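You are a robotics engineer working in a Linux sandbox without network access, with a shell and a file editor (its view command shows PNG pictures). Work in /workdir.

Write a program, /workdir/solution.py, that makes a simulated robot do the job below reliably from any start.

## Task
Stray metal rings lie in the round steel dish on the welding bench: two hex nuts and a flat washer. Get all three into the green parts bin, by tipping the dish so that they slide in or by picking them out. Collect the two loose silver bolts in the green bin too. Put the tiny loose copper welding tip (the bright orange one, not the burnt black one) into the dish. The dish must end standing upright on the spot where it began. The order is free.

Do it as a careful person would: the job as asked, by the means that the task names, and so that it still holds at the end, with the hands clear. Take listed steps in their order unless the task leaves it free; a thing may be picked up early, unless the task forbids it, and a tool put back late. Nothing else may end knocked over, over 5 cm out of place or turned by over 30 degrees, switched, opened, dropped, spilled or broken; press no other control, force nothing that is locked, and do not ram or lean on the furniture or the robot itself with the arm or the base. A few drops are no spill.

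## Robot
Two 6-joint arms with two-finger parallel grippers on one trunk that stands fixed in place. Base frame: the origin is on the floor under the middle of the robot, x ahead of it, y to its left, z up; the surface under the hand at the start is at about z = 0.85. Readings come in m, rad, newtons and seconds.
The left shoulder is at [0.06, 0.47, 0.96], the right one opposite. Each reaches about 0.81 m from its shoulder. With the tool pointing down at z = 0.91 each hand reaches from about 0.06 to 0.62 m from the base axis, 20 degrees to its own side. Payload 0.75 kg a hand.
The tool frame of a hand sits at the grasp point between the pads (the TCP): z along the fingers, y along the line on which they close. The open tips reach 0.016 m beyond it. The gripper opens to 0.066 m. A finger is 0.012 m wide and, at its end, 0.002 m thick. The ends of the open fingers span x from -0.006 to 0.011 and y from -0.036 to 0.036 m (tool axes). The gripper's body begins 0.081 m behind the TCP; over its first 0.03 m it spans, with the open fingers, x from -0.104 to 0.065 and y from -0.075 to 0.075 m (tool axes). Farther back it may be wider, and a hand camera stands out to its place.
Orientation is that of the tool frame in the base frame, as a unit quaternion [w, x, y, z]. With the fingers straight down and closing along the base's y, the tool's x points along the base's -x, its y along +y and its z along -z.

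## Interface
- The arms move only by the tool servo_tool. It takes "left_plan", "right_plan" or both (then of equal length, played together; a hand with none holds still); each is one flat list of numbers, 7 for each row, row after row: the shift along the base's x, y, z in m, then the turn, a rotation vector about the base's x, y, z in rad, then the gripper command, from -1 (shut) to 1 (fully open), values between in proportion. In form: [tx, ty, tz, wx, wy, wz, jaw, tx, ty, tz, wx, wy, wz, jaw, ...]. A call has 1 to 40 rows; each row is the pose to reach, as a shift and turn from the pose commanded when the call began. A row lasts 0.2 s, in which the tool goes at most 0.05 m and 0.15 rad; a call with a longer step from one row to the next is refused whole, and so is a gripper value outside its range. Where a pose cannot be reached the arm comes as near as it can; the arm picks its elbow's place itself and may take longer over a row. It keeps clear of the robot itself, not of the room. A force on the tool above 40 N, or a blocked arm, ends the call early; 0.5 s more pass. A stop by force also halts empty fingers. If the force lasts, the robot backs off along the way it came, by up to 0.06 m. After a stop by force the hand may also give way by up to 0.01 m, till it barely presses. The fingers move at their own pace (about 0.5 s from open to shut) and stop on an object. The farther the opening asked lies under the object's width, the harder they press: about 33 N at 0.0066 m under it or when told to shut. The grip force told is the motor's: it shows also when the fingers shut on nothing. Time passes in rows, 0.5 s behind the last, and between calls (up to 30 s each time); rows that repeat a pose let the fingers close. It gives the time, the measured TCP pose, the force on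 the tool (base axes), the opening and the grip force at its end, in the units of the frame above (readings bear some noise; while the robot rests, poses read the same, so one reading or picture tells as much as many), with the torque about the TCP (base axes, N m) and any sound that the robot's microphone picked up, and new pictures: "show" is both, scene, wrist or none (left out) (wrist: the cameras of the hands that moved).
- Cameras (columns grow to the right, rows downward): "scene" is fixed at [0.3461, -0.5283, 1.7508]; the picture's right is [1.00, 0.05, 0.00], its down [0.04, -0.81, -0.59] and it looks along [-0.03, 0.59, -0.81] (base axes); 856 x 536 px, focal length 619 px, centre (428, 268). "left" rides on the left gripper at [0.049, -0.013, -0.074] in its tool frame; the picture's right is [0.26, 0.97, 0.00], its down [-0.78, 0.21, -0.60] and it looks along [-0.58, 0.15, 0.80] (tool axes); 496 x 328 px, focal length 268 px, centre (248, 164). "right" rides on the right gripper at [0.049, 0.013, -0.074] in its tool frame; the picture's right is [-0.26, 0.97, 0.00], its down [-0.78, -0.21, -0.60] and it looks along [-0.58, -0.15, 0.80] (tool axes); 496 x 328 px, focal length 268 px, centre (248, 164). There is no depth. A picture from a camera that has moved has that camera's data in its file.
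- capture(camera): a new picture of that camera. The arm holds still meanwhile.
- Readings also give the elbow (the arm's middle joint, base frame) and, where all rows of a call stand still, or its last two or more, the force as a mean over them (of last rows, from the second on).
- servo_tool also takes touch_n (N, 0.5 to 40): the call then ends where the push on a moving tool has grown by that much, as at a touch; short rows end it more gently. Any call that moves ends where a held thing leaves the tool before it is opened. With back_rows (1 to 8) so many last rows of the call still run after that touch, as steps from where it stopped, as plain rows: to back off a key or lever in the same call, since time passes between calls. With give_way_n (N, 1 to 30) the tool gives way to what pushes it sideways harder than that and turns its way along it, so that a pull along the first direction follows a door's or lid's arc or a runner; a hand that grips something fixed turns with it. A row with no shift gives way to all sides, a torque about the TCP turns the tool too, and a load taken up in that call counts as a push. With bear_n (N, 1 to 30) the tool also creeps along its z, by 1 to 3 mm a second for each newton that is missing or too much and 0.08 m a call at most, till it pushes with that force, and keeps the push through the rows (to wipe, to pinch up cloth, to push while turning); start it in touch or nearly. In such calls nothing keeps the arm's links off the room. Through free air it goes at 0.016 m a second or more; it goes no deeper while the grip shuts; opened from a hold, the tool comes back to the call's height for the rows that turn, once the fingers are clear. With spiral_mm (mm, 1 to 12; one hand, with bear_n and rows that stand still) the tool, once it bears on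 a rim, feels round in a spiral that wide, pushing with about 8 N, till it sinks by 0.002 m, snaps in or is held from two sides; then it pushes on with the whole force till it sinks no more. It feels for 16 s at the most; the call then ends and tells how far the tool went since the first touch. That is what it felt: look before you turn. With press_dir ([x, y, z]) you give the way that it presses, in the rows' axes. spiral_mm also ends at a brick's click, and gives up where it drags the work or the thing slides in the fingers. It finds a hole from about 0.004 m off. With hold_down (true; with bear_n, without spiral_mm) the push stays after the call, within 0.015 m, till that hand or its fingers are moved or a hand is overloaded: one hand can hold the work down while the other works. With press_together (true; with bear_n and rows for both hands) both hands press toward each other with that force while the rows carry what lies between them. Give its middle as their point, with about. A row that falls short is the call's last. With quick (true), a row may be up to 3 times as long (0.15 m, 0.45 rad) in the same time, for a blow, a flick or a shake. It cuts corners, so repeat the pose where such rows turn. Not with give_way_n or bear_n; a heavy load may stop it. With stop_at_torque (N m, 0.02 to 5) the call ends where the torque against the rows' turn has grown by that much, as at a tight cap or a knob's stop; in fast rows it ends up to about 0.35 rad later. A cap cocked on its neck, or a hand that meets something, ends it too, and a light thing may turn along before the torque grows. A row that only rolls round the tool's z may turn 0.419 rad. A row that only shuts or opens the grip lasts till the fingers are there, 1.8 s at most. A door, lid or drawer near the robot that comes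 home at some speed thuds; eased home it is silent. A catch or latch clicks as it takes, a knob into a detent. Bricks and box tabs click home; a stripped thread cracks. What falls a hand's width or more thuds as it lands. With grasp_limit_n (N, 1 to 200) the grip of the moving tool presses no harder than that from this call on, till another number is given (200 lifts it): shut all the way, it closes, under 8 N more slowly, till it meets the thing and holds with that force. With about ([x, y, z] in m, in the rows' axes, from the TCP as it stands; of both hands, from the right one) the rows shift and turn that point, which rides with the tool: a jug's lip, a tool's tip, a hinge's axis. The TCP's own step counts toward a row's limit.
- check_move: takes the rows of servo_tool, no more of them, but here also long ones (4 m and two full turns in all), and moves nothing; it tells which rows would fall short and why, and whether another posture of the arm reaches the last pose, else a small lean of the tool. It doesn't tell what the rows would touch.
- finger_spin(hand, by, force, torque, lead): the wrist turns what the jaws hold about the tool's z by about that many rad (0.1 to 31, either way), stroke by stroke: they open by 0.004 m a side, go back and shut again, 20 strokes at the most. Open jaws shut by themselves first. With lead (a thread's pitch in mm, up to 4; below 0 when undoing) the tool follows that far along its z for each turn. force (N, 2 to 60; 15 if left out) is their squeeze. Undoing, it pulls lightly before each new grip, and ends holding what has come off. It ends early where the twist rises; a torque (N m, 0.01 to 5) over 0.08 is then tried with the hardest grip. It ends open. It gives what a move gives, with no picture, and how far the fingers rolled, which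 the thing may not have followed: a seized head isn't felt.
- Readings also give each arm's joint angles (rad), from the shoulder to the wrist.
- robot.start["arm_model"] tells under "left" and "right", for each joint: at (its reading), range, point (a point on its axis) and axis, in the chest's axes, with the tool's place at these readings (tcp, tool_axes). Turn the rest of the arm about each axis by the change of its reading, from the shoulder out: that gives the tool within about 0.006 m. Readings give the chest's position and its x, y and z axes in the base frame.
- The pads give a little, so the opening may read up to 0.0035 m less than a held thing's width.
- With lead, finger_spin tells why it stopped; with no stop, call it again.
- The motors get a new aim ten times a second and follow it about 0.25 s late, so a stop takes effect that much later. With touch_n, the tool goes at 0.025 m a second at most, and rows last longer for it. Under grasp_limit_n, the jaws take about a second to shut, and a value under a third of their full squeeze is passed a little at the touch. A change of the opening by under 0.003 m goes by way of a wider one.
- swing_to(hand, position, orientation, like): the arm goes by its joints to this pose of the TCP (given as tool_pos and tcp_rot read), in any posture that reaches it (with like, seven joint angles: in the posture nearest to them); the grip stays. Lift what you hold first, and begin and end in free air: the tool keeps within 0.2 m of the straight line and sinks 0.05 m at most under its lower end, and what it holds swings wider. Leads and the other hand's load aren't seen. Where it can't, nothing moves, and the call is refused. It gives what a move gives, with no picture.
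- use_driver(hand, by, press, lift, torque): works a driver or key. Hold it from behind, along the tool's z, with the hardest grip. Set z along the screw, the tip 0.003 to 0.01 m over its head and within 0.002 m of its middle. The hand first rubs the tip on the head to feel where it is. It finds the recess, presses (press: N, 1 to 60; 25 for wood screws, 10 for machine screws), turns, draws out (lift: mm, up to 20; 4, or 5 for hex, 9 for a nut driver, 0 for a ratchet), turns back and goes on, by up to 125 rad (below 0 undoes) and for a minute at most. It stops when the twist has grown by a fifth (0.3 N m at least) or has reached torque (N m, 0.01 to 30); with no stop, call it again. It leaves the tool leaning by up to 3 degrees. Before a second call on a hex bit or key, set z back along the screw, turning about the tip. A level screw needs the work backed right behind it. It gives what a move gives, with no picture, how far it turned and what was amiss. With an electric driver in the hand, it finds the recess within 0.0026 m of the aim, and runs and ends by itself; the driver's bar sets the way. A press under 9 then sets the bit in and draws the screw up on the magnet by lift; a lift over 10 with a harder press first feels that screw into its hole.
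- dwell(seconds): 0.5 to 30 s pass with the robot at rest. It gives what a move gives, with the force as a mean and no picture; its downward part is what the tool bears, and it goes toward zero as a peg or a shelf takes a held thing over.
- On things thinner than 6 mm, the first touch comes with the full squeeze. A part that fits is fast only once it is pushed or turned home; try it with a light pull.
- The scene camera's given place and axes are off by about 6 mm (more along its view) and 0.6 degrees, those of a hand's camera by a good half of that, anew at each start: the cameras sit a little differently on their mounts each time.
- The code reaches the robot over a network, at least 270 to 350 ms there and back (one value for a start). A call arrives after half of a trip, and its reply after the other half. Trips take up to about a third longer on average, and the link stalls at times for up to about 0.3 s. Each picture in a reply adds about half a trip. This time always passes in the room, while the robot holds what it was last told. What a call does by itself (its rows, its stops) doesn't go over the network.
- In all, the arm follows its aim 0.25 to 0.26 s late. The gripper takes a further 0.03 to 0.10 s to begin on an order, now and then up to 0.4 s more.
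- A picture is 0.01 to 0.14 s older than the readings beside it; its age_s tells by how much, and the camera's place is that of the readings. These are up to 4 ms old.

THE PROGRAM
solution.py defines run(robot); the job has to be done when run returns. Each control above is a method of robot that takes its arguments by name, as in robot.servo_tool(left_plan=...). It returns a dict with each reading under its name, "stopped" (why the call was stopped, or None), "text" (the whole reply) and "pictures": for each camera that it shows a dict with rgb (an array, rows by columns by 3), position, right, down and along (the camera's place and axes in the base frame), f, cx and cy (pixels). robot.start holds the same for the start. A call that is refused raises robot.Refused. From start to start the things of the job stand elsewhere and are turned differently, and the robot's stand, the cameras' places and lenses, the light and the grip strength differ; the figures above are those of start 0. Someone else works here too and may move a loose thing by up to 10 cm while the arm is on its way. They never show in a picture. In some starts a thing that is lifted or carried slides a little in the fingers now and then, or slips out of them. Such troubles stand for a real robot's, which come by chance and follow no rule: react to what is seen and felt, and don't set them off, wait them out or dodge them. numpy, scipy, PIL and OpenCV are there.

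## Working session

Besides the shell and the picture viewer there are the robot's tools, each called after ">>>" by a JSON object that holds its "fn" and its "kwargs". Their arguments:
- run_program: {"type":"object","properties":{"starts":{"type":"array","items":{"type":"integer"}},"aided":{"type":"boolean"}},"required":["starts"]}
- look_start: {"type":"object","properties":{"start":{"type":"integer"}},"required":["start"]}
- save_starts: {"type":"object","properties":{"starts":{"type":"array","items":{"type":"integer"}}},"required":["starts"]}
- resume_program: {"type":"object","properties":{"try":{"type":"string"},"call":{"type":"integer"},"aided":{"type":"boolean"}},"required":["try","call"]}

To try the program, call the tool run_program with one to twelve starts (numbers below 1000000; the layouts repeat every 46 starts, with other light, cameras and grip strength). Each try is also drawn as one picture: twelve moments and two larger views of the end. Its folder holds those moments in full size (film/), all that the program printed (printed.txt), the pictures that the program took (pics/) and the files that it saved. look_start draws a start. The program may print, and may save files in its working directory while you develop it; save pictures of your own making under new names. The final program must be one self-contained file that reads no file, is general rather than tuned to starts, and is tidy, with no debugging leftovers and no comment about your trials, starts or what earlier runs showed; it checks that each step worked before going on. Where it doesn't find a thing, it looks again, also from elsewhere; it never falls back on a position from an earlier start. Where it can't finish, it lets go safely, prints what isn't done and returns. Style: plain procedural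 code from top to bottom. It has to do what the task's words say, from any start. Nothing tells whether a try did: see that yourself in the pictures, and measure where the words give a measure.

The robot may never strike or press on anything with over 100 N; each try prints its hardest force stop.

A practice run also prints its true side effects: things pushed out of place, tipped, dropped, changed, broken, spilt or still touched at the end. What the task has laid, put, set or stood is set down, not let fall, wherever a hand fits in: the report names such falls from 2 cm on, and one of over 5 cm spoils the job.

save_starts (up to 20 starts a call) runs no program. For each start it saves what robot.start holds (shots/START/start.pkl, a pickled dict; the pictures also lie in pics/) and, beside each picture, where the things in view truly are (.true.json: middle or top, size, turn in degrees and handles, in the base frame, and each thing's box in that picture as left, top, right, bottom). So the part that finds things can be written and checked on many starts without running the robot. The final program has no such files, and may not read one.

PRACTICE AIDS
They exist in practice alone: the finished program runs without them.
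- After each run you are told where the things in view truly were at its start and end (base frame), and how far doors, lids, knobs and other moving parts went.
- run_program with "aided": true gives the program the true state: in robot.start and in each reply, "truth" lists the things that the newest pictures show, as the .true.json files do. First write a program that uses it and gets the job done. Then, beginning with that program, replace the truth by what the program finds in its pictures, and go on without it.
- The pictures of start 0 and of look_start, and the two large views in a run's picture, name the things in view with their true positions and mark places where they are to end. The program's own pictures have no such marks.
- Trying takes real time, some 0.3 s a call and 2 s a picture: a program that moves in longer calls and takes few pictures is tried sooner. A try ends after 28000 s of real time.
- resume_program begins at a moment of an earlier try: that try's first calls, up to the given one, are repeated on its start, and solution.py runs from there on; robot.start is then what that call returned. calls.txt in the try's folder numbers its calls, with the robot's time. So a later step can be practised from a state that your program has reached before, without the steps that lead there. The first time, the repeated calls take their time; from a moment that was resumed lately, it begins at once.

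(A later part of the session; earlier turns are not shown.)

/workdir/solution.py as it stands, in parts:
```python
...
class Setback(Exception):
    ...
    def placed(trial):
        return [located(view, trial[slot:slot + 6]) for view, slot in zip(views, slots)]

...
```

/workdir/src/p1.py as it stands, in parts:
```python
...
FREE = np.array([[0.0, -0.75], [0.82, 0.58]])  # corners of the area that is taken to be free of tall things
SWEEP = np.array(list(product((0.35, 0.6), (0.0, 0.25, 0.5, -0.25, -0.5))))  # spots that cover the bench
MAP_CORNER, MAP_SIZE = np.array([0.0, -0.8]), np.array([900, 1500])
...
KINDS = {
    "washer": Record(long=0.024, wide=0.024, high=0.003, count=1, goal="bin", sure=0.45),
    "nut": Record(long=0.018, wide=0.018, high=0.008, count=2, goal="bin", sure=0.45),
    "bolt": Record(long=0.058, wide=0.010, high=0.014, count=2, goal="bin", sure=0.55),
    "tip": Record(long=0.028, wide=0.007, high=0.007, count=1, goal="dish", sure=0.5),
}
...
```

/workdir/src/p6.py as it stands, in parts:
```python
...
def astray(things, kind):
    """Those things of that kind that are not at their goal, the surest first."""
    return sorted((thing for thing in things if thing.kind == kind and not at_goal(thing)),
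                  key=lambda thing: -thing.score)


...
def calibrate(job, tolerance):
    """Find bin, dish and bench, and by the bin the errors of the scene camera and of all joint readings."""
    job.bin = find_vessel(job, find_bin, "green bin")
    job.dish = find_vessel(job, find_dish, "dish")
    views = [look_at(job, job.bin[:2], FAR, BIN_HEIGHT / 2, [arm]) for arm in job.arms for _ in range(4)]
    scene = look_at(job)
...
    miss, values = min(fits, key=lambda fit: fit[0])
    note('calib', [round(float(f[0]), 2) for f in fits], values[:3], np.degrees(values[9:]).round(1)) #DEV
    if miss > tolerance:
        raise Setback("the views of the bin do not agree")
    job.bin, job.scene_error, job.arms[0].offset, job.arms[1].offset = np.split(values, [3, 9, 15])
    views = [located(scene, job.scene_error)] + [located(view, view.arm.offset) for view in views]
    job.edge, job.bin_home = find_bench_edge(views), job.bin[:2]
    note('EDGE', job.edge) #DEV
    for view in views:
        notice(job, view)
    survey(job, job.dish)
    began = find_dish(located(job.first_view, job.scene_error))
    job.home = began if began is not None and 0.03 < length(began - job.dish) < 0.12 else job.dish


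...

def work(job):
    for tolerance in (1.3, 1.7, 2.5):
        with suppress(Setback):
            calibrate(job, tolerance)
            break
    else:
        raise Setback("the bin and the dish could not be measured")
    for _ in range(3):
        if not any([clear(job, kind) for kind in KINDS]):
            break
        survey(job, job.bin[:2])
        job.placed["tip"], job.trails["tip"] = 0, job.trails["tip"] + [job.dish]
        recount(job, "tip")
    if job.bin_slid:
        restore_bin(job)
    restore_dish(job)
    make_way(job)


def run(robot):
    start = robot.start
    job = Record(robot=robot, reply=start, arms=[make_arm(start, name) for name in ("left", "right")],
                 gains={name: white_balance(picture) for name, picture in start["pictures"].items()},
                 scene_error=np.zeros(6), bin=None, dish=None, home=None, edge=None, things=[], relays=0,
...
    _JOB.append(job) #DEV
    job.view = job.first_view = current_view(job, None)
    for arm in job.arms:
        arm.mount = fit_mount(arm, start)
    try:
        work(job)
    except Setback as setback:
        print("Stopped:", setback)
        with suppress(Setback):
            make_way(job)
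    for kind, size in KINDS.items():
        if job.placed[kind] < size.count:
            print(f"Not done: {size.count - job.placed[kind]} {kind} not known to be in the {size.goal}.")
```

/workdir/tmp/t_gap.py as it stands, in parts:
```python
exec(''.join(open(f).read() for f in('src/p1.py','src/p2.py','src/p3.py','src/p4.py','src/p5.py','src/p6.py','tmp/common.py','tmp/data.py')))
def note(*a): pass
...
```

```bash
cd /workdir && awk -F'[][]' '$2>=64 && $2<=73' runs/021_start94/notes.txt | cut -c1-150; python - <<'E'
def sub(f,a,b):
    s=open(f).read(); assert s.count(a)==1,(f,a,s.count(a)); open(f,'w').write(s.replace(a,b))
sub('src/p6.py','def work(job):\n','def work(job):\n    """Calibrate, clear everything, look into bin and dish, and go round again while anything is astray."""\n')
sub('src/p6.py','def run(robot):\n','def run(robot):\n    """Do the job, park the hands, and print whatever is not done."""\n')
sub('src/p6.py','''                 scene_error=np.zeros(6), bin=None, dish=None, home=None, edge=None, things=[], relays=0,
                 bin_home=None, bin_slid=False, placed=dict.fromkeys(KINDS, 0), trails={kind: [] for kind in KINDS})''','''                 scene_error=np.zeros(6), edge=None, dish=None, home=None, bin=None, bin_home=None, bin_slid=False,
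                 things=[], relays=0, placed=dict.fromkeys(KINDS, 0), trails={kind: [] for kind in KINDS})''')
s=open('src/p6.py').read().replace('job.home','job.dish_home').replace(' home=None',' dish_home=None');open('src/p6.py','w').write(s)
sub('src/p1.py','# spots that cover the bench','# spots for overviews of the bench')
E
grep -n "job.home" src/*.py; python tmp/final.py; python -c "import solution"; sed -n '/^# -* keeping track/,$p' solution.py | sed -n '48,125p;205,330p'
```

```text
[64]    creep [ 1.4 -0.7  0.7] 0.0 [3.2, 3.2, 5.4]
[65]    creep [ 0.8 -1.4 -1.7] 0.0 [3.5, 3.0, 6.2]
[66]    creep [ 0.2 -2.  -3.1] 0.0 [0.1, -1.3, 7.3]
[67]    creep [ 0.3 -1.8 -3.1] 2.0 [-2.0, -7.0, 10.8]
[68]    creep [ 0.5 -0.4 -2.6] 4.5 [-3.7, -9.2, 14.2]
[68] TOUCH 0.012 [ 0.5 -0.4 -2.6] 4.5 rot [-0.3  0.1  0.1]
[70] SEEN right dish None washer dish [ 0.372 -0.179] 0.76; nut dish [ 0.348 -0.219] 0.48
[70] AIM washer True -0.0 -2.6 -0.1 [-0.5  0. ]
[71]    !! servo_tool stopped in row 1 (right hand): the force on the tool passed its limit at 40 N (the readings are from after the stop); the comman
[72] GAP washer 0.0227
[72] travel right [0.484 0.001 0.904] top 1.045 t 176.9
[73]    move right 9 miss [1.1 3.8 8.1] lag [ -1. -36.  10.   1.  -2.  -1.] [1 0 0 1 1 1] [-1.8, -3.2, -10.3] 0.0227
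1366 lines


def find_vessel(job, finder, name):
    """Look from the scene camera, then from the hands, until the finder sees the bin or the dish."""
    for spot in (None, None, *SWEEP):
        with suppress(Setback):
            found = finder(look_at(job, spot, FAR, BIN_HEIGHT))
            if found is not None:
                return found
    raise Setback(f"the {name} is nowhere to be seen")


def calibrate(job, tolerance):
    """Find bin, dish and bench, and by the bin the errors of the scene camera and of all joint readings."""
    job.bin = find_vessel(job, find_bin, "green bin")
    job.dish = find_vessel(job, find_dish, "dish")
    views = [look_at(job, job.bin[:2], FAR, BIN_HEIGHT / 2, [arm]) for arm in job.arms for _ in range(4)]
    scene = look_at(job)
    fits = [fit_calibration([scene, *views], job.bin + [0, 0, flip]) for flip in (0, np.pi)]
    miss, values = min(fits, key=lambda fit: fit[0])
    if miss > tolerance:
        raise Setback("the views of the bin do not agree")
    job.bin, job.scene_error, job.arms[0].offset, job.arms[1].offset = np.split(values, [3, 9, 15])
    views = [located(scene, job.scene_error)] + [located(view, view.arm.offset) for view in views]
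    job.edge, job.bin_home = find_bench_edge(views), job.bin[:2]
    for view in views:
        notice(job, view)
    survey(job, job.dish)
    began = find_dish(located(job.first_view, job.scene_error))
    job.dish_home = began if began is not None and 0.03 < length(began - job.dish) < 0.12 else job.dish


def gaps(job, focus):
    """Spot after spot on the bench, each where a thing lost near the focus may best have escaped the views so far."""
    survey(job)
    grid = np.array(list(product(job.edge + np.arange(0.02, FRONT, 0.025), np.arange(AREA[0, 1], FREE[1, 1], 0.025))))
    grid = grid[np.minimum(bin_distance(job, grid), length(grid - job.dish) - DISH_RIM[0]) > 0.02]
    cells = np.array([cell for cell in grid if arms_near(job, cell, 0.76)])
    doubt, distances = np.exp(-length(cells - focus) / 0.3), length(cells[:, None] - cells)
    while True:
        walls = height_map(changed(job, things=[]))
        hidden = [not in_sight(job.view, walls, np.r_[cell, BENCH + 0.015]) for cell in cells]
        doubt[~((distances < 0.03) @ hidden)] *= 0.15
        best = (doubt * ((distances < 0.07) @ doubt)).argmax()
        doubt[distances[best] < 0.06] *= 0.4
        yield cells[best]


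def hunt(job, kind, spots, distance):
    """Inspect what seems to be astray, and these spots while any is missing, until a hand sees one."""
    for _ in range(45):
        leads, missing = astray(job.things, kind), job.placed[kind] < KINDS[kind].count
        spot = leads[0].at if leads else next(spots, None) if missing else None
        if spot is None:
            break
        for thing in astray(survey(job, spot, NEAR if leads else distance), kind):
            if length(thing.at - spot) < 0.06:
                return thing
        if leads:
            job.things = without(job, leads[0]).things
    return None


def recount(job, kind):
    """Look into the goal for things of that kind that have got lost on the way there."""
    for _ in range(3):
        if job.placed[kind] < KINDS[kind].count and job.trails[kind]:
            seen = survey(job, job.dish if KINDS[kind].goal == "dish" else job.bin[:2])
            count = sum(thing.kind == kind and at_goal(thing) and thing.score > KINDS[kind].sure for thing in seen)
            job.placed[kind] = max(job.placed[kind], count)


def locate(job, kind):
    """A fresh close measure of a thing of that kind that is not at its goal, or None."""
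    likely = job.trails[kind][:3] + [job.dish] * 2 * (kind in RING_EDGES)
    unseen = gaps(job, likely[0] if likely else job.bin[:2])
    thing = hunt(job, kind, iter(likely * 2), NEAR) or hunt(job, kind, islice(unseen, 5), 1.4 * NEAR)
    if thing is None:
    job.placed[thing.kind] += at_goal(thing)
    job.relays = 0 if at_goal(thing) else job.relays + 1
    let_go(job, arm)


def tow(job, vessel, contact, distance):
    """Slide the dish or the bin that far, if a hand can."""
    plan = min((plan_tow(job, arm, vessel, contact, distance) for arm in job.arms), key=lambda each: each.cost)
    if plan.cost < FAULT:
        with suppress(Setback):
            reach(job, plan.arm, plan.ends[0], plan.axes, 0)
            move(job, plan.arm, line(plan.arm, *plan.ends, plan.axes))


def slide_bin(job, way):
    """Slide the bin by that part of the way which runs along one of its sides and keeps it off the dish."""
    contacts = from_bin(job.bin, BIN_CONTACTS)[:, :2] - job.bin[:2]
    for contact in sorted(contacts, key=lambda each: -each @ way / length(each))[:2]:
        shift = contact * (contact @ way) / (contact @ contact)
        if bin_distance(job, job.dish - shift) > DISH_RIM[0]:
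            job.bin_slid = True
            tow(job, "bin", contact, length(shift))
            survey(job)
            break


def transfer(job, thing):
    """Take the thing to its goal, or a stage toward it; leave a trail where it may have got lost."""
    trails = job.trails[thing.kind]
    found_twice = any(length(thing.at - earlier) < 0.008 for earlier in trails)
    trails.insert(0, thing.at)
    try:
        for _ in range(3):
            grasp, release = plan_transfer(without(job, thing), thing)
            if grasp is None:
                if found_twice and not job.bin_slid and bin_distance(job, thing.at) < 0.15:
                    slide_bin(job, BIN_ASIDE * (job.bin[:2] - thing.at) / length(job.bin[:2] - thing.at))
                raise Setback(f"no hand can take the {thing.kind} from where it lies")
            if close_in(job, thing, grasp, found_twice):
                break
        else:
            raise Setback(f"no grasp suits the {thing.kind}")
        pick(job, thing, grasp)
    finally:
        job.things = without(job, thing).things
    for place in (None, KINDS[thing.kind].goal, "bench", "bench"):
        try:
            put(job, grasp.arm, plan_release(job, height_map(job), grasp, place) if place else release)
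            trails.pop(0)
            return
        except Setback as setback:
            print("Carrying was broken off:", setback)
            if not holding(job, grasp.arm):
                break
    trails[0] = tool_pose(job, grasp.arm)[0][:2]
    let_go(job, grasp.arm)


def clear(job, kind):
    """Bring all things of that kind to their goal; tell whether any was tackled."""
    tackled, placed = False, None
    for _ in range(10):
        if placed != job.placed[kind]:
            placed = job.placed[kind]
            for arm in job.arms:
                arm.tried.clear()
        thing = locate(job, kind)
        if thing is None:
            break
        tackled = True
        try:
            transfer(job, thing)
            survey(job)
        except Setback as setback:
            print("Trying again:", setback)
    return tackled


def restore_bin(job):
    """Slide the bin back to where it began."""
    for _ in range(4):
        if length(job.bin_home - job.bin[:2]) > 0.015:
            slide_bin(job, job.bin_home - job.bin[:2])
    if length(job.bin_home - job.bin[:2]) > BIN_ASIDE:
        print("Not done: the bin no longer stands where it began.")


def restore_dish(job):
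    """If the dish has been shifted, slide it back to where it began."""
    for _ in range(3):
        way = job.dish_home - job.dish
        if length(way) < DISH_PLAY or bin_distance(job, job.dish_home) < DISH_RIM[0]:
            break
        tow(job, "dish", DISH_FLOOR[0] * way / length(way), length(way))
        survey(job, job.dish_home)
    if length(job.dish - job.dish_home) > DISH_PLAY:
        print("Not done: the dish no longer stands where it began.")


def work(job):
    """Calibrate, clear everything, look into bin and dish, and go round again while anything is astray."""
    for tolerance in (1.3, 1.7, 2.5):
        with suppress(Setback):
            calibrate(job, tolerance)
            break
    else:
        raise Setback("the bin and the dish could not be measured")
    for _ in range(3):
        if not any([clear(job, kind) for kind in KINDS]):
            break
        survey(job, job.bin[:2])
        job.placed["tip"], job.trails["tip"] = 0, job.trails["tip"] + [job.dish]
        recount(job, "tip")
    if job.bin_slid:
        restore_bin(job)
    restore_dish(job)
    make_way(job)


def run(robot):
    """Do the job, park the hands, and print whatever is not done."""
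    start = robot.start
    job = Record(robot=robot, reply=start, arms=[make_arm(start, name) for name in ("left", "right")],
                 gains={name: white_balance(picture) for name, picture in start["pictures"].items()},
                 scene_error=np.zeros(6), edge=None, dish=None, dish_home=None, bin=None, bin_home=None, bin_slid=False,
                 things=[], relays=0, placed=dict.fromkeys(KINDS, 0), trails={kind: [] for kind in KINDS})
```

```bash
cd /workdir && python - <<'E'
def sub(f,a,b):
    s=open(f).read(); assert s.count(a)==1,(f,a,s.count(a)); open(f,'w').write(s.replace(a,b))
sub('src/p6.py','''        if job.placed[kind] < size.count:
            print(f"Not done: {size.count - job.placed[kind]} {kind} not known to be in the {size.goal}.")''','''        left_out = max(size.count - job.placed[kind], len(astray(job.things, kind)))
        if left_out:
            print(f"Not done: {left_out} {kind} not known to be in the {size.goal}.")''')
E
python tmp/final.py; python -c "import solution"; cp solution.py bak/final_a.py; cp -r src bak/src_022; tail -16 solution.py; grep -n "open(\|truth\|pickle" solution.py
```

```text
1367 lines
                 gains={name: white_balance(picture) for name, picture in start["pictures"].items()},
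                 scene_error=np.zeros(6), edge=None, dish=None, dish_home=None, bin=None, bin_home=None, bin_slid=False,
                 things=[], relays=0, placed=dict.fromkeys(KINDS, 0), trails={kind: [] for kind in KINDS})
    job.view = job.first_view = current_view(job, None)
    for arm in job.arms:
        arm.mount = fit_mount(arm, start)
    try:
        work(job)
    except Setback as setback:
        print("Stopped:", setback)
        with suppress(Setback):
            make_way(job)
    for kind, size in KINDS.items():
        left_out = max(size.count - job.placed[kind], len(astray(job.things, kind)))
        if left_out:
            print(f"Not done: {left_out} {kind} not known to be in the {size.goal}.")
```

>>> {"fn": "run_program", "kwargs": {"starts": [92,93,99,101,106,111,113,116,121,125,126,127]}}

```text
start 92: the program ran to its end; ended at 1281 s after 564 calls; force stops 0; side effects: none; picture: runs/022_start92/film.png
truly, at the start (base frame, m): washer middle [0.37, -0.159, 0.865], turned -90.0 degrees; parts bin middle [0.474, 0.058, 0.912], turned 157.0 degrees; nut middle [0.394, -0.199, 0.868], turned -90.0 degrees; nut middle [0.346, -0.199, 0.868], turned -90.0 degrees; bolt middle [0.389, 0.299, 0.859], turned -105.0 degrees; bolt middle [0.457, 0.319, 0.859], turned -35.0 degrees; new contact tip middle [0.57, -0.234, 0.853], turned -126.0 degrees; steel parts dish middle [0.37, -0.179, 0.871], turned -90.0 degrees; vice handle middle [0.217, 0.73, 0.928], turned to 0.0 degrees (shut 0.0, open 8640.0); vice jaw middle [0.391, 0.73, 0.912], slid to 0.0 (shut 0.0, open 0.096)
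truly, at the end (base frame, m): parts bin middle [0.474, 0.056, 0.912], turned 157.0 degrees; bolt middle [0.466, 0.056, 0.863], turned -14.0 degrees; new contact tip middle [0.402, -0.184, 0.867], turned -173.0 degrees; steel parts dish middle [0.367, -0.179, 0.871], turned -89.0 degrees; vice handle middle [0.217, 0.73, 0.928], turned to 0.0 degrees (shut 0.0, open 8640.0); vice jaw middle [0.391, 0.73, 0.912], slid to 0.0 (shut 0.0, open 0.096)
truly, parts that move: vice handle turns from 0 (shut) to 8640 (open) degrees: 0 at the start, 0 to 0 on the way, 0 at the end; vice jaw slides from 0 (shut) to 96 (open) mm: 0 at the start, 0 to 0 on the way, 0 at the end; torch trigger slides from 0 (shut) to 4 (open) mm: -0 at the start, -0 to -0 on the way, -0 at the end; turntable speed dial turns from 0 (shut) to 180 (open) degrees: 90 at the start, 90 to 90 on the way, 90 at the end
Carrying was broken off: stopped in row 14 (left hand): the held thing left the tool; the commanded pose is now the measured one
Trying again: the nut has been moved
Carrying was broken off: stopped in row 12 (right hand): the held thing left the tool; the commanded pose is now the measured one

start 93: the program ran to its end; ended at 1085 s after 485 calls; force stops 0; side effects: none; picture: runs/022_start93/film.png
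truly, at the start (base frame, m): washer middle [0.42, -0.138, 0.865], turned -90.0 degrees; parts bin middle [0.532, 0.118, 0.912], turned 106.0 degrees; nut middle [0.444, -0.178, 0.868], turned -90.0 degrees; nut middle [0.396, -0.178, 0.868], turned -90.0 degrees; bolt middle [0.332, 0.18, 0.859], turned 67.0 degrees; bolt middle [0.472, 0.332, 0.859], turned -8.0 degrees; new contact tip middle [0.616, -0.091, 0.853], turned 96.0 degrees; steel parts dish middle [0.42, -0.158, 0.871], turned -90.0 degrees
truly, at the end (base frame, m): washer middle [0.624, 0.153, 0.855], turned -95.0 degrees; parts bin middle [0.532, 0.118, 0.912], turned 106.0 degrees; nut middle [0.527, 0.129, 0.858], turned -136.0 degrees; nut middle [0.543, 0.071, 0.858], turned -73.0 degrees; bolt middle [0.565, 0.124, 0.863], turned -74.0 degrees; bolt middle [0.527, 0.124, 0.869], turned -74.0 degrees; new contact tip middle [0.422, -0.14, 0.867], turned 43.0 degrees; steel parts dish middle [0.42, -0.154, 0.871], turned -90.0 degrees; vice handle middle [0.267, 0.83, 0.928], turned to 0.0 degrees (shut 0.0, open 8640.0); vice jaw middle [0.441, 0.83, 0.912], slid to 0.0 (shut 0.0, open 0.096)
truly, parts that move: vice handle turns from 0 (shut) to 8640 (open) degrees: 0 at the start, 0 to 0 on the way, 0 at the end; vice jaw slides from 0 (shut) to 96 (open) mm: 0 at the start, 0 to 0 on the way, 0 at the end
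Carrying was broken off: stopped in row 4 (left hand): the held thing left the tool; the commanded pose is now the measured one
Trying again: the bolt is not seen where it was

start 99: the program ran to its end; ended at 942 s after 456 calls; force stops 0; side effects: none; picture: runs/022_start99/film.png
truly, at the start (base frame, m): washer middle [0.37, -0.075, 0.865], turned -90.0 degrees; parts bin middle [0.406, 0.167, 0.912], turned 4.0 degrees; nut middle [0.394, -0.115, 0.868], turned -90.0 degrees; nut middle [0.346, -0.115, 0.868], turned -90.0 degrees; bolt middle [0.304, 0.376, 0.859], turned -83.0 degrees; bolt middle [0.54, 0.254, 0.859], turned 125.0 degrees; new contact tip middle [0.474, -0.143, 0.853], turned -78.0 degrees; steel parts dish middle [0.37, -0.095, 0.871], turned -90.0 degrees
truly, at the end (base frame, m): washer middle [0.425, 0.167, 0.855], turned -154.0 degrees; parts bin middle [0.406, 0.167, 0.912], turned 4.0 degrees; nut middle [0.452, 0.166, 0.858], turned -32.0 degrees; nut middle [0.448, 0.124, 0.858], turned -14.0 degrees; bolt middle [0.423, 0.096, 0.863], turned 177.0 degrees; bolt middle [0.423, 0.144, 0.863], turned 4.0 degrees; new contact tip middle [0.374, -0.097, 0.867], turned 171.0 degrees; steel parts dish middle [0.372, -0.098, 0.871], turned -92.0 degrees
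truly, parts that move: vice jaw slides from 0 (shut) to 96 (open) mm: 0 at the start, 0 to 0 on the way, 0 at the end; vice handle turns from 0 (shut) to 8640 (open) degrees: 0 at the start, 0 to 0 on the way, 0 at the end
Carrying was broken off: stopped in row 4 (left hand): the held thing left the tool; the commanded pose is now the measured one
Carrying was broken off: stopped in row 10 (left hand): the held thing left the tool; the commanded pose is now the measured one
Trying again: the fingers missed the washer
Trying again: the bolt is not seen where it was

start 101: the program ran to its end; ended at 2183 s after 885 calls; force stops 0; side effects: none; picture: runs/022_start101/film.png
truly, at the start (base frame, m): washer middle [0.42, -0.075, 0.865], turned -90.0 degrees; parts bin middle [0.531, 0.142, 0.912], turned 107.0 degrees; nut middle [0.444, -0.115, 0.868], turned -90.0 degrees; nut middle [0.396, -0.115, 0.868], turned -90.0 degrees; bolt middle [0.422, 0.421, 0.859], turned -175.0 degrees; bolt middle [0.384, 0.328, 0.859], turned -77.0 degrees; new contact tip middle [0.616, -0.07, 0.853], turned -174.0 degrees; steel parts dish middle [0.42, -0.095, 0.871], turned -90.0 degrees
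truly, at the end (base frame, m): washer middle [0.406, -0.048, 0.876], turned 117.0 degrees; parts bin middle [0.531, 0.142, 0.912], turned 107.0 degrees; nut middle [0.538, 0.159, 0.858], turned -141.0 degrees; nut middle [0.547, 0.1, 0.858], turned -72.0 degrees; bolt middle [0.579, 0.134, 0.862], turned -82.0 degrees; bolt middle [0.514, 0.141, 0.863], turned -75.0 degrees; new contact tip middle [0.421, -0.094, 0.867], turned -140.0 degrees; steel parts dish middle [0.421, -0.095, 0.871], turned -89.0 degrees
truly, parts that move: vice jaw slides from 0 (shut) to 96 (open) mm: 0 at the start, 0 to 0 on the way, 0 at the end; turntable speed dial turns from 0 (shut) to 180 (open) degrees: 90 at the start, 90 to 90 on the way, 90 at the end; turntable switch turns from 0 (shut) to 90 (open) degrees: -0 at the start, -0 to -0 on the way, -0 at the end; vice handle turns from 0 (shut) to 8640 (open) degrees: 0 at the start, 0 to 0 on the way, 0 at the end; torch trigger slides from 0 (shut) to 4 (open) mm: -0 at the start, -0 to -0 on the way, -0 at the end
Trying again: the fingers missed the washer
Not done: 1 washer not known to be in the bin.

start 106: the program ran to its end; ended at 765 s after 381 calls; force stops 0; side effects: none; picture: runs/022_start106/film.png
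truly, at the start (base frame, m): washer middle [0.37, -0.048, 0.865], turned -90.0 degrees; parts bin middle [0.386, 0.164, 0.912], turned -117.0 degrees; nut middle [0.394, -0.088, 0.868], turned -90.0 degrees; nut middle [0.346, -0.088, 0.868], turned -90.0 degrees; bolt middle [0.253, 0.334, 0.859], turned -171.0 degrees; bolt middle [0.495, 0.361, 0.859], turned 5.0 degrees; new contact tip middle [0.526, 0.024, 0.853], turned 140.0 degrees; steel parts dish middle [0.37, -0.068, 0.871], turned -90.0 degrees
truly, at the end (base frame, m): washer middle [0.383, 0.208, 0.855], turned 168.0 degrees; parts bin middle [0.386, 0.164, 0.912], turned -117.0 degrees; nut middle [0.347, 0.128, 0.858], turned -145.0 degrees; nut middle [0.361, 0.15, 0.858], turned -122.0 degrees; bolt middle [0.332, 0.173, 0.863], turned 60.0 degrees; bolt middle [0.412, 0.166, 0.862], turned -123.0 degrees; new contact tip middle [0.37, -0.07, 0.867], turned 28.0 degrees; steel parts dish middle [0.37, -0.068, 0.871], turned -90.0 degrees; vice handle middle [0.217, 0.83, 0.928], turned to 0.0 degrees (shut 0.0, open 8640.0); vice jaw middle [0.391, 0.83, 0.912], slid to 0.0 (shut 0.0, open 0.096)
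truly, parts that move: vice handle turns from 0 (shut) to 8640 (open) degrees: 0 at the start, 0 to 0 on the way, 0 at the end; vice jaw slides from 0 (shut) to 96 (open) mm: 0 at the start, 0 to 0 on the way, 0 at the end; turntable speed dial turns from 0 (shut) to 180 (open) degrees: 90 at the start, 90 to 90 on the way, 90 at the end
Carrying was broken off: stopped in row 6 (left hand): the held thing left the tool; the commanded pose is now the measured one
Trying again: the fingers missed the tip

start 111: the program ran to its end; ended at 806 s after 379 calls; force stops 0; side effects: none; picture: runs/022_start111/film.png
truly, at the start (base frame, m): washer middle [0.508, -0.18, 0.865], turned -90.0 degrees; parts bin middle [0.539, -0.015, 0.912], turned 101.0 degrees; nut middle [0.532, -0.22, 0.868], turned -90.0 degrees; nut middle [0.484, -0.22, 0.868], turned -90.0 degrees; bolt middle [0.48, 0.226, 0.859], turned -78.0 degrees; bolt middle [0.625, 0.151, 0.859], turned 111.0 degrees; new contact tip middle [0.667, -0.269, 0.853], turned -174.0 degrees; steel parts dish middle [0.508, -0.2, 0.871], turned -90.0 degrees
truly, at the end (base frame, m): washer middle [0.581, 0.032, 0.855], turned -119.0 degrees; parts bin middle [0.539, -0.016, 0.912], turned 101.0 degrees; nut middle [0.642, -0.056, 0.858], turned 80.0 degrees; nut middle [0.49, -0.042, 0.858], turned -13.0 degrees; bolt middle [0.498, -0.063, 0.866], turned -68.0 degrees; bolt middle [0.555, -0.052, 0.861], turned -77.0 degrees; new contact tip middle [0.512, -0.199, 0.867], turned 152.0 degrees; steel parts dish middle [0.512, -0.197, 0.871], turned -90.0 degrees; vice handle middle [0.267, 0.83, 0.928], turned to 0.0 degrees (shut 0.0, open 8640.0); vice jaw middle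 [0.442, 0.83, 0.912], slid to 0.0 (shut 0.0, open 0.096)
truly, parts that move: vice handle turns from 0 (shut) to 8640 (open) degrees: 0 at the start, 0 to 0 on the way, 0 at the end; vice jaw slides from 0 (shut) to 96 (open) mm: 0 at the start, 0 to 0 on the way, 0 at the end; torch trigger slides from 0 (shut) to 4 (open) mm: -0 at the start, -0 to -0 on the way, -0 at the end
Trying again: the nut has been moved
Carrying was broken off: the bolt cannot be set down in the bin

start 113: the program ran to its end; ended at 941 s after 449 calls; force stops 0; side effects: none; picture: runs/022_start113/film.png
truly, at the start (base frame, m): washer middle [0.37, -0.065, 0.865], turned -90.0 degrees; parts bin middle [0.348, 0.184, 0.912], turned -105.0 degrees; nut middle [0.394, -0.105, 0.868], turned -90.0 degrees; nut middle [0.346, -0.105, 0.868], turned -90.0 degrees; bolt middle [0.355, 0.326, 0.859], turned -41.0 degrees; bolt middle [0.311, 0.403, 0.859], turned 180.0 degrees; new contact tip middle [0.486, 0.037, 0.853], turned -50.0 degrees; steel parts dish middle [0.37, -0.085, 0.871], turned -90.0 degrees
truly, at the end (base frame, m): washer middle [0.337, 0.206, 0.855], turned -120.0 degrees; parts bin middle [0.348, 0.184, 0.912], turned -105.0 degrees; nut middle [0.337, 0.18, 0.858], turned -143.0 degrees; nut middle [0.324, 0.145, 0.858], turned -104.0 degrees; bolt middle [0.379, 0.173, 0.86], turned 83.0 degrees; bolt middle [0.284, 0.21, 0.863], turned -107.0 degrees; new contact tip middle [0.38, -0.089, 0.867], turned -151.0 degrees; steel parts dish middle [0.371, -0.086, 0.871], turned -90.0 degrees
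truly, parts that move: vice handle turns from 0 (shut) to 8640 (open) degrees: 0 at the start, 0 to 0 on the way, 0 at the end; vice jaw slides from 0 (shut) to 96 (open) mm: 0 at the start, 0 to 0 on the way, 0 at the end
Trying again: the fingers missed the washer

start 116: the program ran to its end; ended at 740 s after 333 calls; force stops 0; side effects: none; picture: runs/022_start116/film.png
truly, at the start (base frame, m): washer middle [0.413, -0.18, 0.865], turned -90.0 degrees; parts bin middle [0.39, 0.074, 0.912], turned 75.0 degrees; nut middle [0.437, -0.22, 0.868], turned -90.0 degrees; nut middle [0.389, -0.22, 0.868], turned -90.0 degrees; bolt middle [0.454, 0.234, 0.859], turned 85.0 degrees; bolt middle [0.609, 0.247, 0.859], turned -86.0 degrees; new contact tip middle [0.616, -0.089, 0.853], turned -9.0 degrees; steel parts dish middle [0.413, -0.2, 0.871], turned -90.0 degrees; vice jaw middle [0.392, 0.83, 0.912], slid to 0.0 (shut 0.0, open 0.096)
truly, at the end (base frame, m): washer middle [0.38, 0.086, 0.855], turned -98.0 degrees; parts bin middle [0.39, 0.074, 0.912], turned 75.0 degrees; nut middle [0.385, 0.102, 0.86], turned 31.0 degrees; nut middle [0.395, 0.087, 0.86], turned 147.0 degrees; bolt middle [0.418, 0.049, 0.863], turned -105.0 degrees; bolt middle [0.457, 0.061, 0.861], turned -104.0 degrees; new contact tip middle [0.425, -0.2, 0.867], turned 13.0 degrees; steel parts dish middle [0.419, -0.2, 0.871], turned -92.0 degrees
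truly, parts that move: vice jaw slides from 0 (shut) to 96 (open) mm: 0 at the start, 0 to 0 on the way, 0 at the end; vice handle turns from 0 (shut) to 8640 (open) degrees: 0 at the start, 0 to 0 on the way, 0 at the end; torch trigger slides from 0 (shut) to 4 (open) mm: -0 at the start, -0 to -0 on the way, -0 at the end
Trying again: the bolt is not seen where it was
Trying again: the tip is not seen where it was

start 121: the program ran to its end; ended at 695 s after 319 calls; force stops 0; side effects: none; picture: runs/022_start121/film.png
truly, at the start (base frame, m): washer middle [0.404, -0.18, 0.865], turned -90.0 degrees; parts bin middle [0.469, 0.035, 0.912], turned 106.0 degrees; nut middle [0.428, -0.22, 0.868], turned -90.0 degrees; nut middle [0.38, -0.22, 0.868], turned -90.0 degrees; bolt middle [0.295, 0.172, 0.859], turned -68.0 degrees; bolt middle [0.365, 0.268, 0.859], turned -66.0 degrees; new contact tip middle [0.606, -0.237, 0.853], turned -25.0 degrees; steel parts dish middle [0.404, -0.2, 0.871], turned -90.0 degrees; vice jaw middle [0.392, 0.83, 0.912], slid to 0.0 (shut 0.0, open 0.096)
truly, at the end (base frame, m): washer middle [0.494, 0.086, 0.855], turned 96.0 degrees; parts bin middle [0.468, 0.035, 0.912], turned 106.0 degrees; nut middle [0.475, 0.08, 0.862], turned -56.0 degrees; nut middle [0.489, 0.094, 0.861], turned 138.0 degrees; bolt middle [0.51, 0.011, 0.861], turned -72.0 degrees; bolt middle [0.461, 0.044, 0.862], turned -83.0 degrees; new contact tip middle [0.413, -0.202, 0.867], turned 135.0 degrees; steel parts dish middle [0.41, -0.198, 0.871], turned -91.0 degrees
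truly, parts that move: vice jaw slides from 0 (shut) to 96 (open) mm: 0 at the start, 0 to 0 on the way, 0 at the end; torch trigger slides from 0 (shut) to 4 (open) mm: -0 at the start, -0 to -0 on the way, -0 at the end
Trying again: the bolt has been moved

start 125: the program ran to its end; ended at 842 s after 388 calls; force stops 0; side effects: none; picture: runs/022_start125/film.png
truly, at the start (base frame, m): washer middle [0.307, -0.13, 0.865], turned -90.0 degrees; parts bin middle [0.38, 0.059, 0.912], turned 101.0 degrees; nut middle [0.331, -0.17, 0.868], turned -90.0 degrees; nut middle [0.283, -0.17, 0.868], turned -90.0 degrees; bolt middle [0.343, 0.194, 0.859], turned 174.0 degrees; bolt middle [0.451, 0.365, 0.859], turned -45.0 degrees; new contact tip middle [0.537, -0.158, 0.853], turned 99.0 degrees; steel parts dish middle [0.307, -0.15, 0.871], turned -90.0 degrees
truly, at the end (base frame, m): washer middle [0.366, 0.005, 0.855], turned 24.0 degrees; parts bin middle [0.38, 0.059, 0.912], turned 101.0 degrees; nut middle [0.423, 0.123, 0.858], turned 45.0 degrees; nut middle [0.381, 0.109, 0.858], turned -50.0 degrees; bolt middle [0.371, 0.045, 0.863], turned -77.0 degrees; bolt middle [0.402, 0.051, 0.863], turned 100.0 degrees; new contact tip middle [0.31, -0.147, 0.867], turned 142.0 degrees; steel parts dish middle [0.31, -0.148, 0.871], turned -92.0 degrees
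Carrying was broken off: stopped in row 17 (right hand): the held thing left the tool; the commanded pose is now the measured one

start 126: the program ran to its end; ended at 673 s after 325 calls; force stops 0; side effects: none; picture: runs/022_start126/film.png
truly, at the start (base frame, m): washer middle [0.37, -0.169, 0.865], turned -90.0 degrees; parts bin middle [0.408, 0.005, 0.912], turned -79.0 degrees; nut middle [0.394, -0.209, 0.868], turned -90.0 degrees; nut middle [0.346, -0.209, 0.868], turned -90.0 degrees; bolt middle [0.379, 0.218, 0.859], turned -116.0 degrees; bolt middle [0.383, 0.374, 0.859], turned -166.0 degrees; new contact tip middle [0.555, -0.14, 0.853], turned 108.0 degrees; steel parts dish middle [0.37, -0.189, 0.871], turned -90.0 degrees
truly, at the end (base frame, m): parts bin middle [0.408, 0.005, 0.912], turned -79.0 degrees; nut middle [0.386, 0.039, 0.858], turned -142.0 degrees; nut middle [0.356, 0.021, 0.858], turned 164.0 degrees; bolt middle [0.435, -0.015, 0.861], turned -83.0 degrees; bolt middle [0.351, -0.023, 0.863], turned -80.0 degrees; new contact tip middle [0.372, -0.188, 0.867], turned 101.0 degrees; steel parts dish middle [0.37, -0.19, 0.871], turned -90.0 degrees; vice handle middle [0.217, 0.88, 0.928], turned to 0.0 degrees (shut 0.0, open 8640.0)
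truly, parts that move: vice handle turns from 0 (shut) to 8640 (open) degrees: 0 at the start, 0 to 0 on the way, 0 at the end; torch trigger slides from 0 (shut) to 4 (open) mm: -0 at the start, -0 to -0 on the way, -0 at the end
Carrying was broken off: stopped in row 10 (left hand): the held thing left the tool; the commanded pose is now the measured one

start 127: the program ran to its end; ended at 650 s after 320 calls; force stops 0; side effects: none; picture: runs/022_start127/film.png
truly, at the start (base frame, m): washer middle [0.37, 0.009, 0.865], turned -90.0 degrees; parts bin middle [0.382, 0.175, 0.912], turned 94.0 degrees; nut middle [0.394, -0.031, 0.868], turned -90.0 degrees; nut middle [0.346, -0.031, 0.868], turned -90.0 degrees; bolt middle [0.318, 0.438, 0.859], turned -41.0 degrees; bolt middle [0.58, 0.436, 0.859], turned 25.0 degrees; new contact tip middle [0.496, 0.023, 0.853], turned -116.0 degrees; steel parts dish middle [0.37, -0.011, 0.871], turned -90.0 degrees
truly, at the end (base frame, m): washer middle [0.383, 0.194, 0.855], turned -76.0 degrees; parts bin middle [0.381, 0.175, 0.912], turned 94.0 degrees; nut middle [0.413, 0.148, 0.858], turned -122.0 degrees; nut middle [0.373, 0.156, 0.858], turned 156.0 degrees; bolt middle [0.455, 0.166, 0.863], turned 95.0 degrees; bolt middle [0.405, 0.189, 0.863], turned -88.0 degrees; new contact tip middle [0.372, -0.012, 0.867], turned -123.0 degrees; steel parts dish middle [0.371, -0.012, 0.871], turned -90.0 degrees; vice handle middle [0.217, 0.83, 0.928], turned to 0.0 degrees (shut 0.0, open 8640.0); vice jaw middle [0.391, 0.83, 0.912], slid to 0.0 (shut 0.0, open 0.096)
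truly, parts that move: vice handle turns from 0 (shut) to 8640 (open) degrees: 0 at the start, 0 to 0 on the way, 0 at the end; vice jaw slides from 0 (shut) to 96 (open) mm: 0 at the start, 0 to 0 on the way, 0 at the end; turntable speed dial turns from 0 (shut) to 180 (open) degrees: 90 at the start, 90 to 90 on the way, 90 at the end; turntable switch turns from 0 (shut) to 90 (open) degrees: -0 at the start, -0 to -0 on the way, -0 at the end
```

```bash
cd /workdir; ls runs/022_start101/pics | head -70 | grep png | tr '\n' ' '; cat tmp/mont.py; sed -n '55,80p' runs/022_start101/calls.txt | tr '\n' ';'; cat runs/022_start101/pics/$(ls runs/022_start101/pics | grep json | sed -n 22p)
```

```text
000_left.png 000_right.png 000_scene.png 006_scene.png 007_scene.png 011_left.png 016_left.png 021_left.png 027_left.png 036_right.png 041_right.png 045_right.png 051_right.png 055_scene.png 059_right.png 064_scene.png 067_right.png 074_scene.png 077_left.png 079_left.png 091_left.png 099_scene.png 102_left.png 109_right.png 117_scene.png 120_right.png 127_scene.png 130_right.png 137_scene.png 140_left.png 149_scene.png 152_right.png 158_scene.png 161_left.png 165_left.png import sys
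from PIL import Image, ImageDraw
def mont(files,out,cols=3,scale=1.0):
    ims=[Image.open(f).convert('RGB') if isinstance(f,str) else Image.fromarray(f) for f in files]
    w=int(max(i.width for i in ims)*scale);h=int(max(i.height for i in ims)*scale)
    M=Image.new('RGB',(w*cols,h*((len(ims)+cols-1)//cols)))
    for k,i in enumerate(ims):
        i=i.resize((int(i.width*scale),int(i.height*scale)),Image.LANCZOS)
        if isinstance(files[k],str): ImageDraw.Draw(i).text((2,2),'/'.join(files[k].split('/')[-3::2]),fill=(255,255,0))
        M.paste(i,((k%cols)*w,(k//cols)*h))
    M.save(out)
if __name__=='__main__':
    mont(sys.argv[3:],'/workdir/tmp/v.png',int(sys.argv[1]),float(sys.argv[2]))
55 156.2 s servo_tool;56 156.5 s capture;57 157.8 s swing_to;58 159.9 s servo_tool;59 160.9 s servo_tool;60 163.0 s servo_tool;61 164.1 s servo_tool;62 166.1 s servo_tool;63 167.3 s servo_tool;64 168.6 s servo_tool;65 169.8 s servo_tool;66 171.0 s servo_tool;67 172.3 s servo_tool;68 173.5 s servo_tool;69 174.8 s servo_tool;70 175.8 s servo_tool;71 176.8 s servo_tool;72 179.2 s servo_tool;73 180.8 s servo_tool;74 184.9 s servo_tool;75 186.0 s swing_to;76 191.0 s servo_tool;77 192.3 s servo_tool;78 192.6 s capture;79 193.8 s swing_to;80 196.1 s servo_tool;{"position": [0.9494, 0.0963, 1.8394], "right": [-0.2102, 0.9777, 0.0], "down": [0.8055, 0.1732, -0.5667], "along": [-0.554, -0.1191, -0.824], "f": 736.3, "cx": 428.0, "cy": 268.0, "age_s": 0.102}
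```

```bash
cd /workdir && P=runs/022_start101/pics; python tmp/mont.py 3 1 $P/067_right.png $P/077_left.png $P/079_left.png $P/091_left.png $P/102_left.png $P/109_right.png $P/120_right.png $P/130_right.png $P/140_left.png
```

```text
(no output)
```

View /workdir/tmp/v.png

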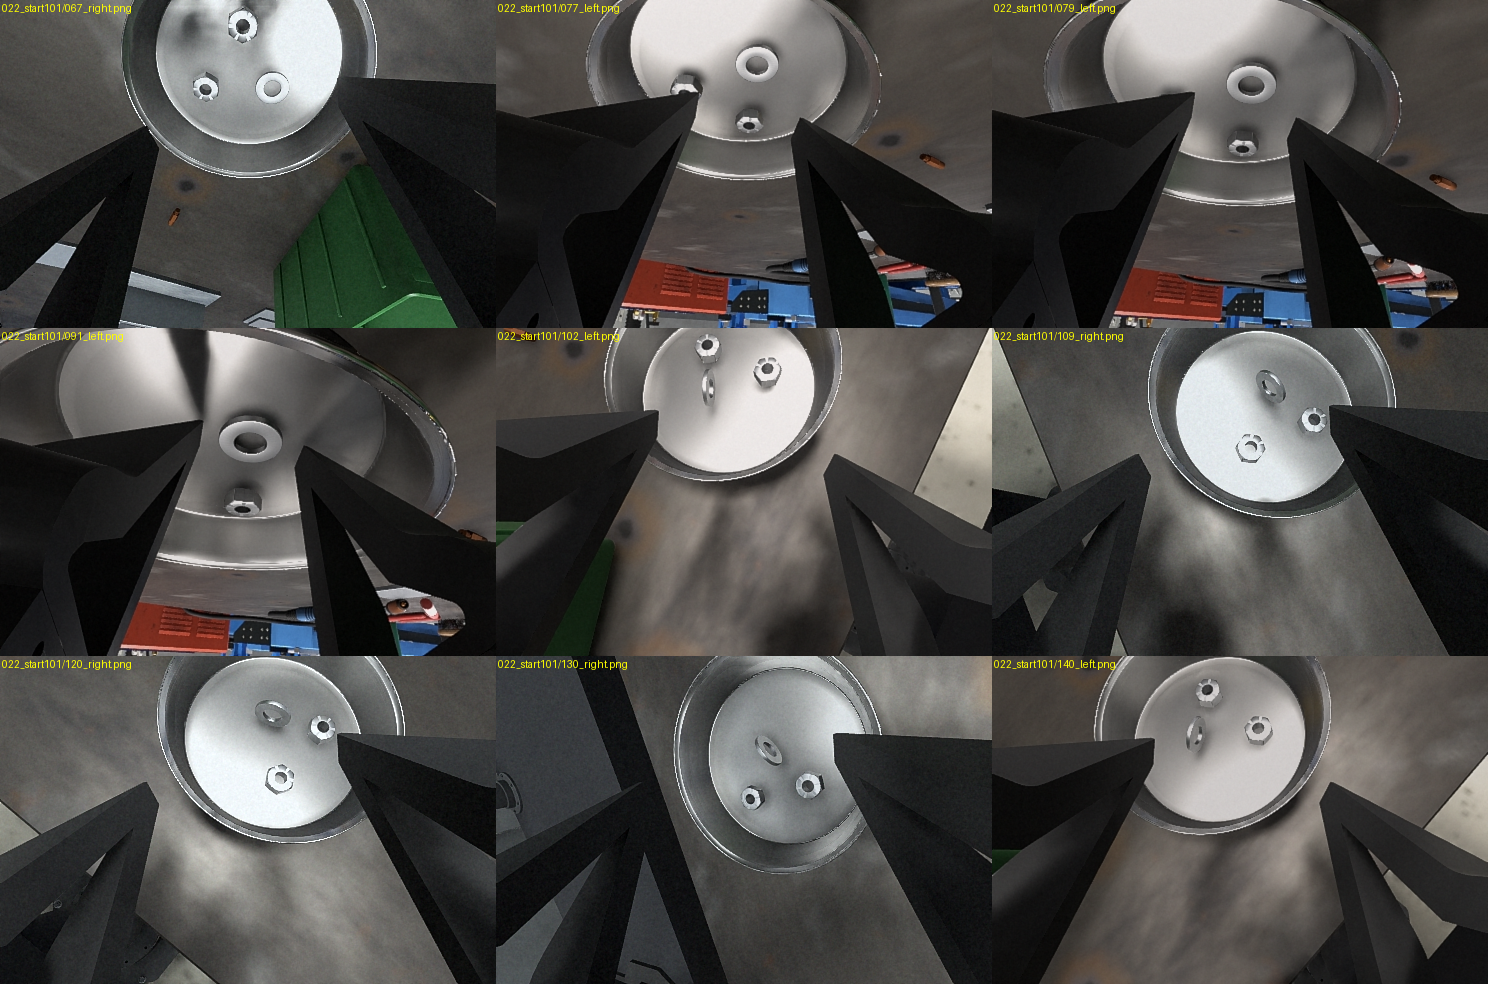

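```bash
cd /workdir && for s in 99 113 106; do echo $s: $(ls runs/022_start$s/pics | grep png | grep -v scene | sed 's/.png//;s/_left/l/;s/_right/r/' | tail -n +11 | tr '\n' ' '); done
```

```text
99: 058r 066r 077l 079l 091l 103r 114l 116l 127l 144r 155l 157l 168l 180r 190l 192l 204l 224r 233l 235l 246l 258l 268l 289r 297l 299l 309l 332l 339l 341l 350l 376l 383l 385l 392l 400l 407l 409l 419l 439r 445r 447r 456r 482l 488r
113: 063r 069r 079l 081l 096l 108l 119l 121l 138l 160r 169l 171l 185l 198l 219r 228l 230l 243l 255l 280l 287l 289l 298l 322r 327l 331l 334l 342l 351l 354l 360r 365r 372l 375l 382r 387l 397l 405l 407l 415l 440r 447r 449r 458r 482l 488r
106: 063l 073l 081l 083l 093l 110r 120l 122l 133l 156r 166l 168l 179l 201r 210l 212l 224l 247l 255l 257l 267l 293l 300l 302l 310l 334r 341r 343r 354r 366l 375r 377r 386r 409l 415r
```

>>> {"fn": "save_starts", "kwargs": {"starts": [101]}}

```text
shots/101: start.pkl, pics/000_scene.true.json, pics/000_right.true.json, pics/000_left.true.json
```

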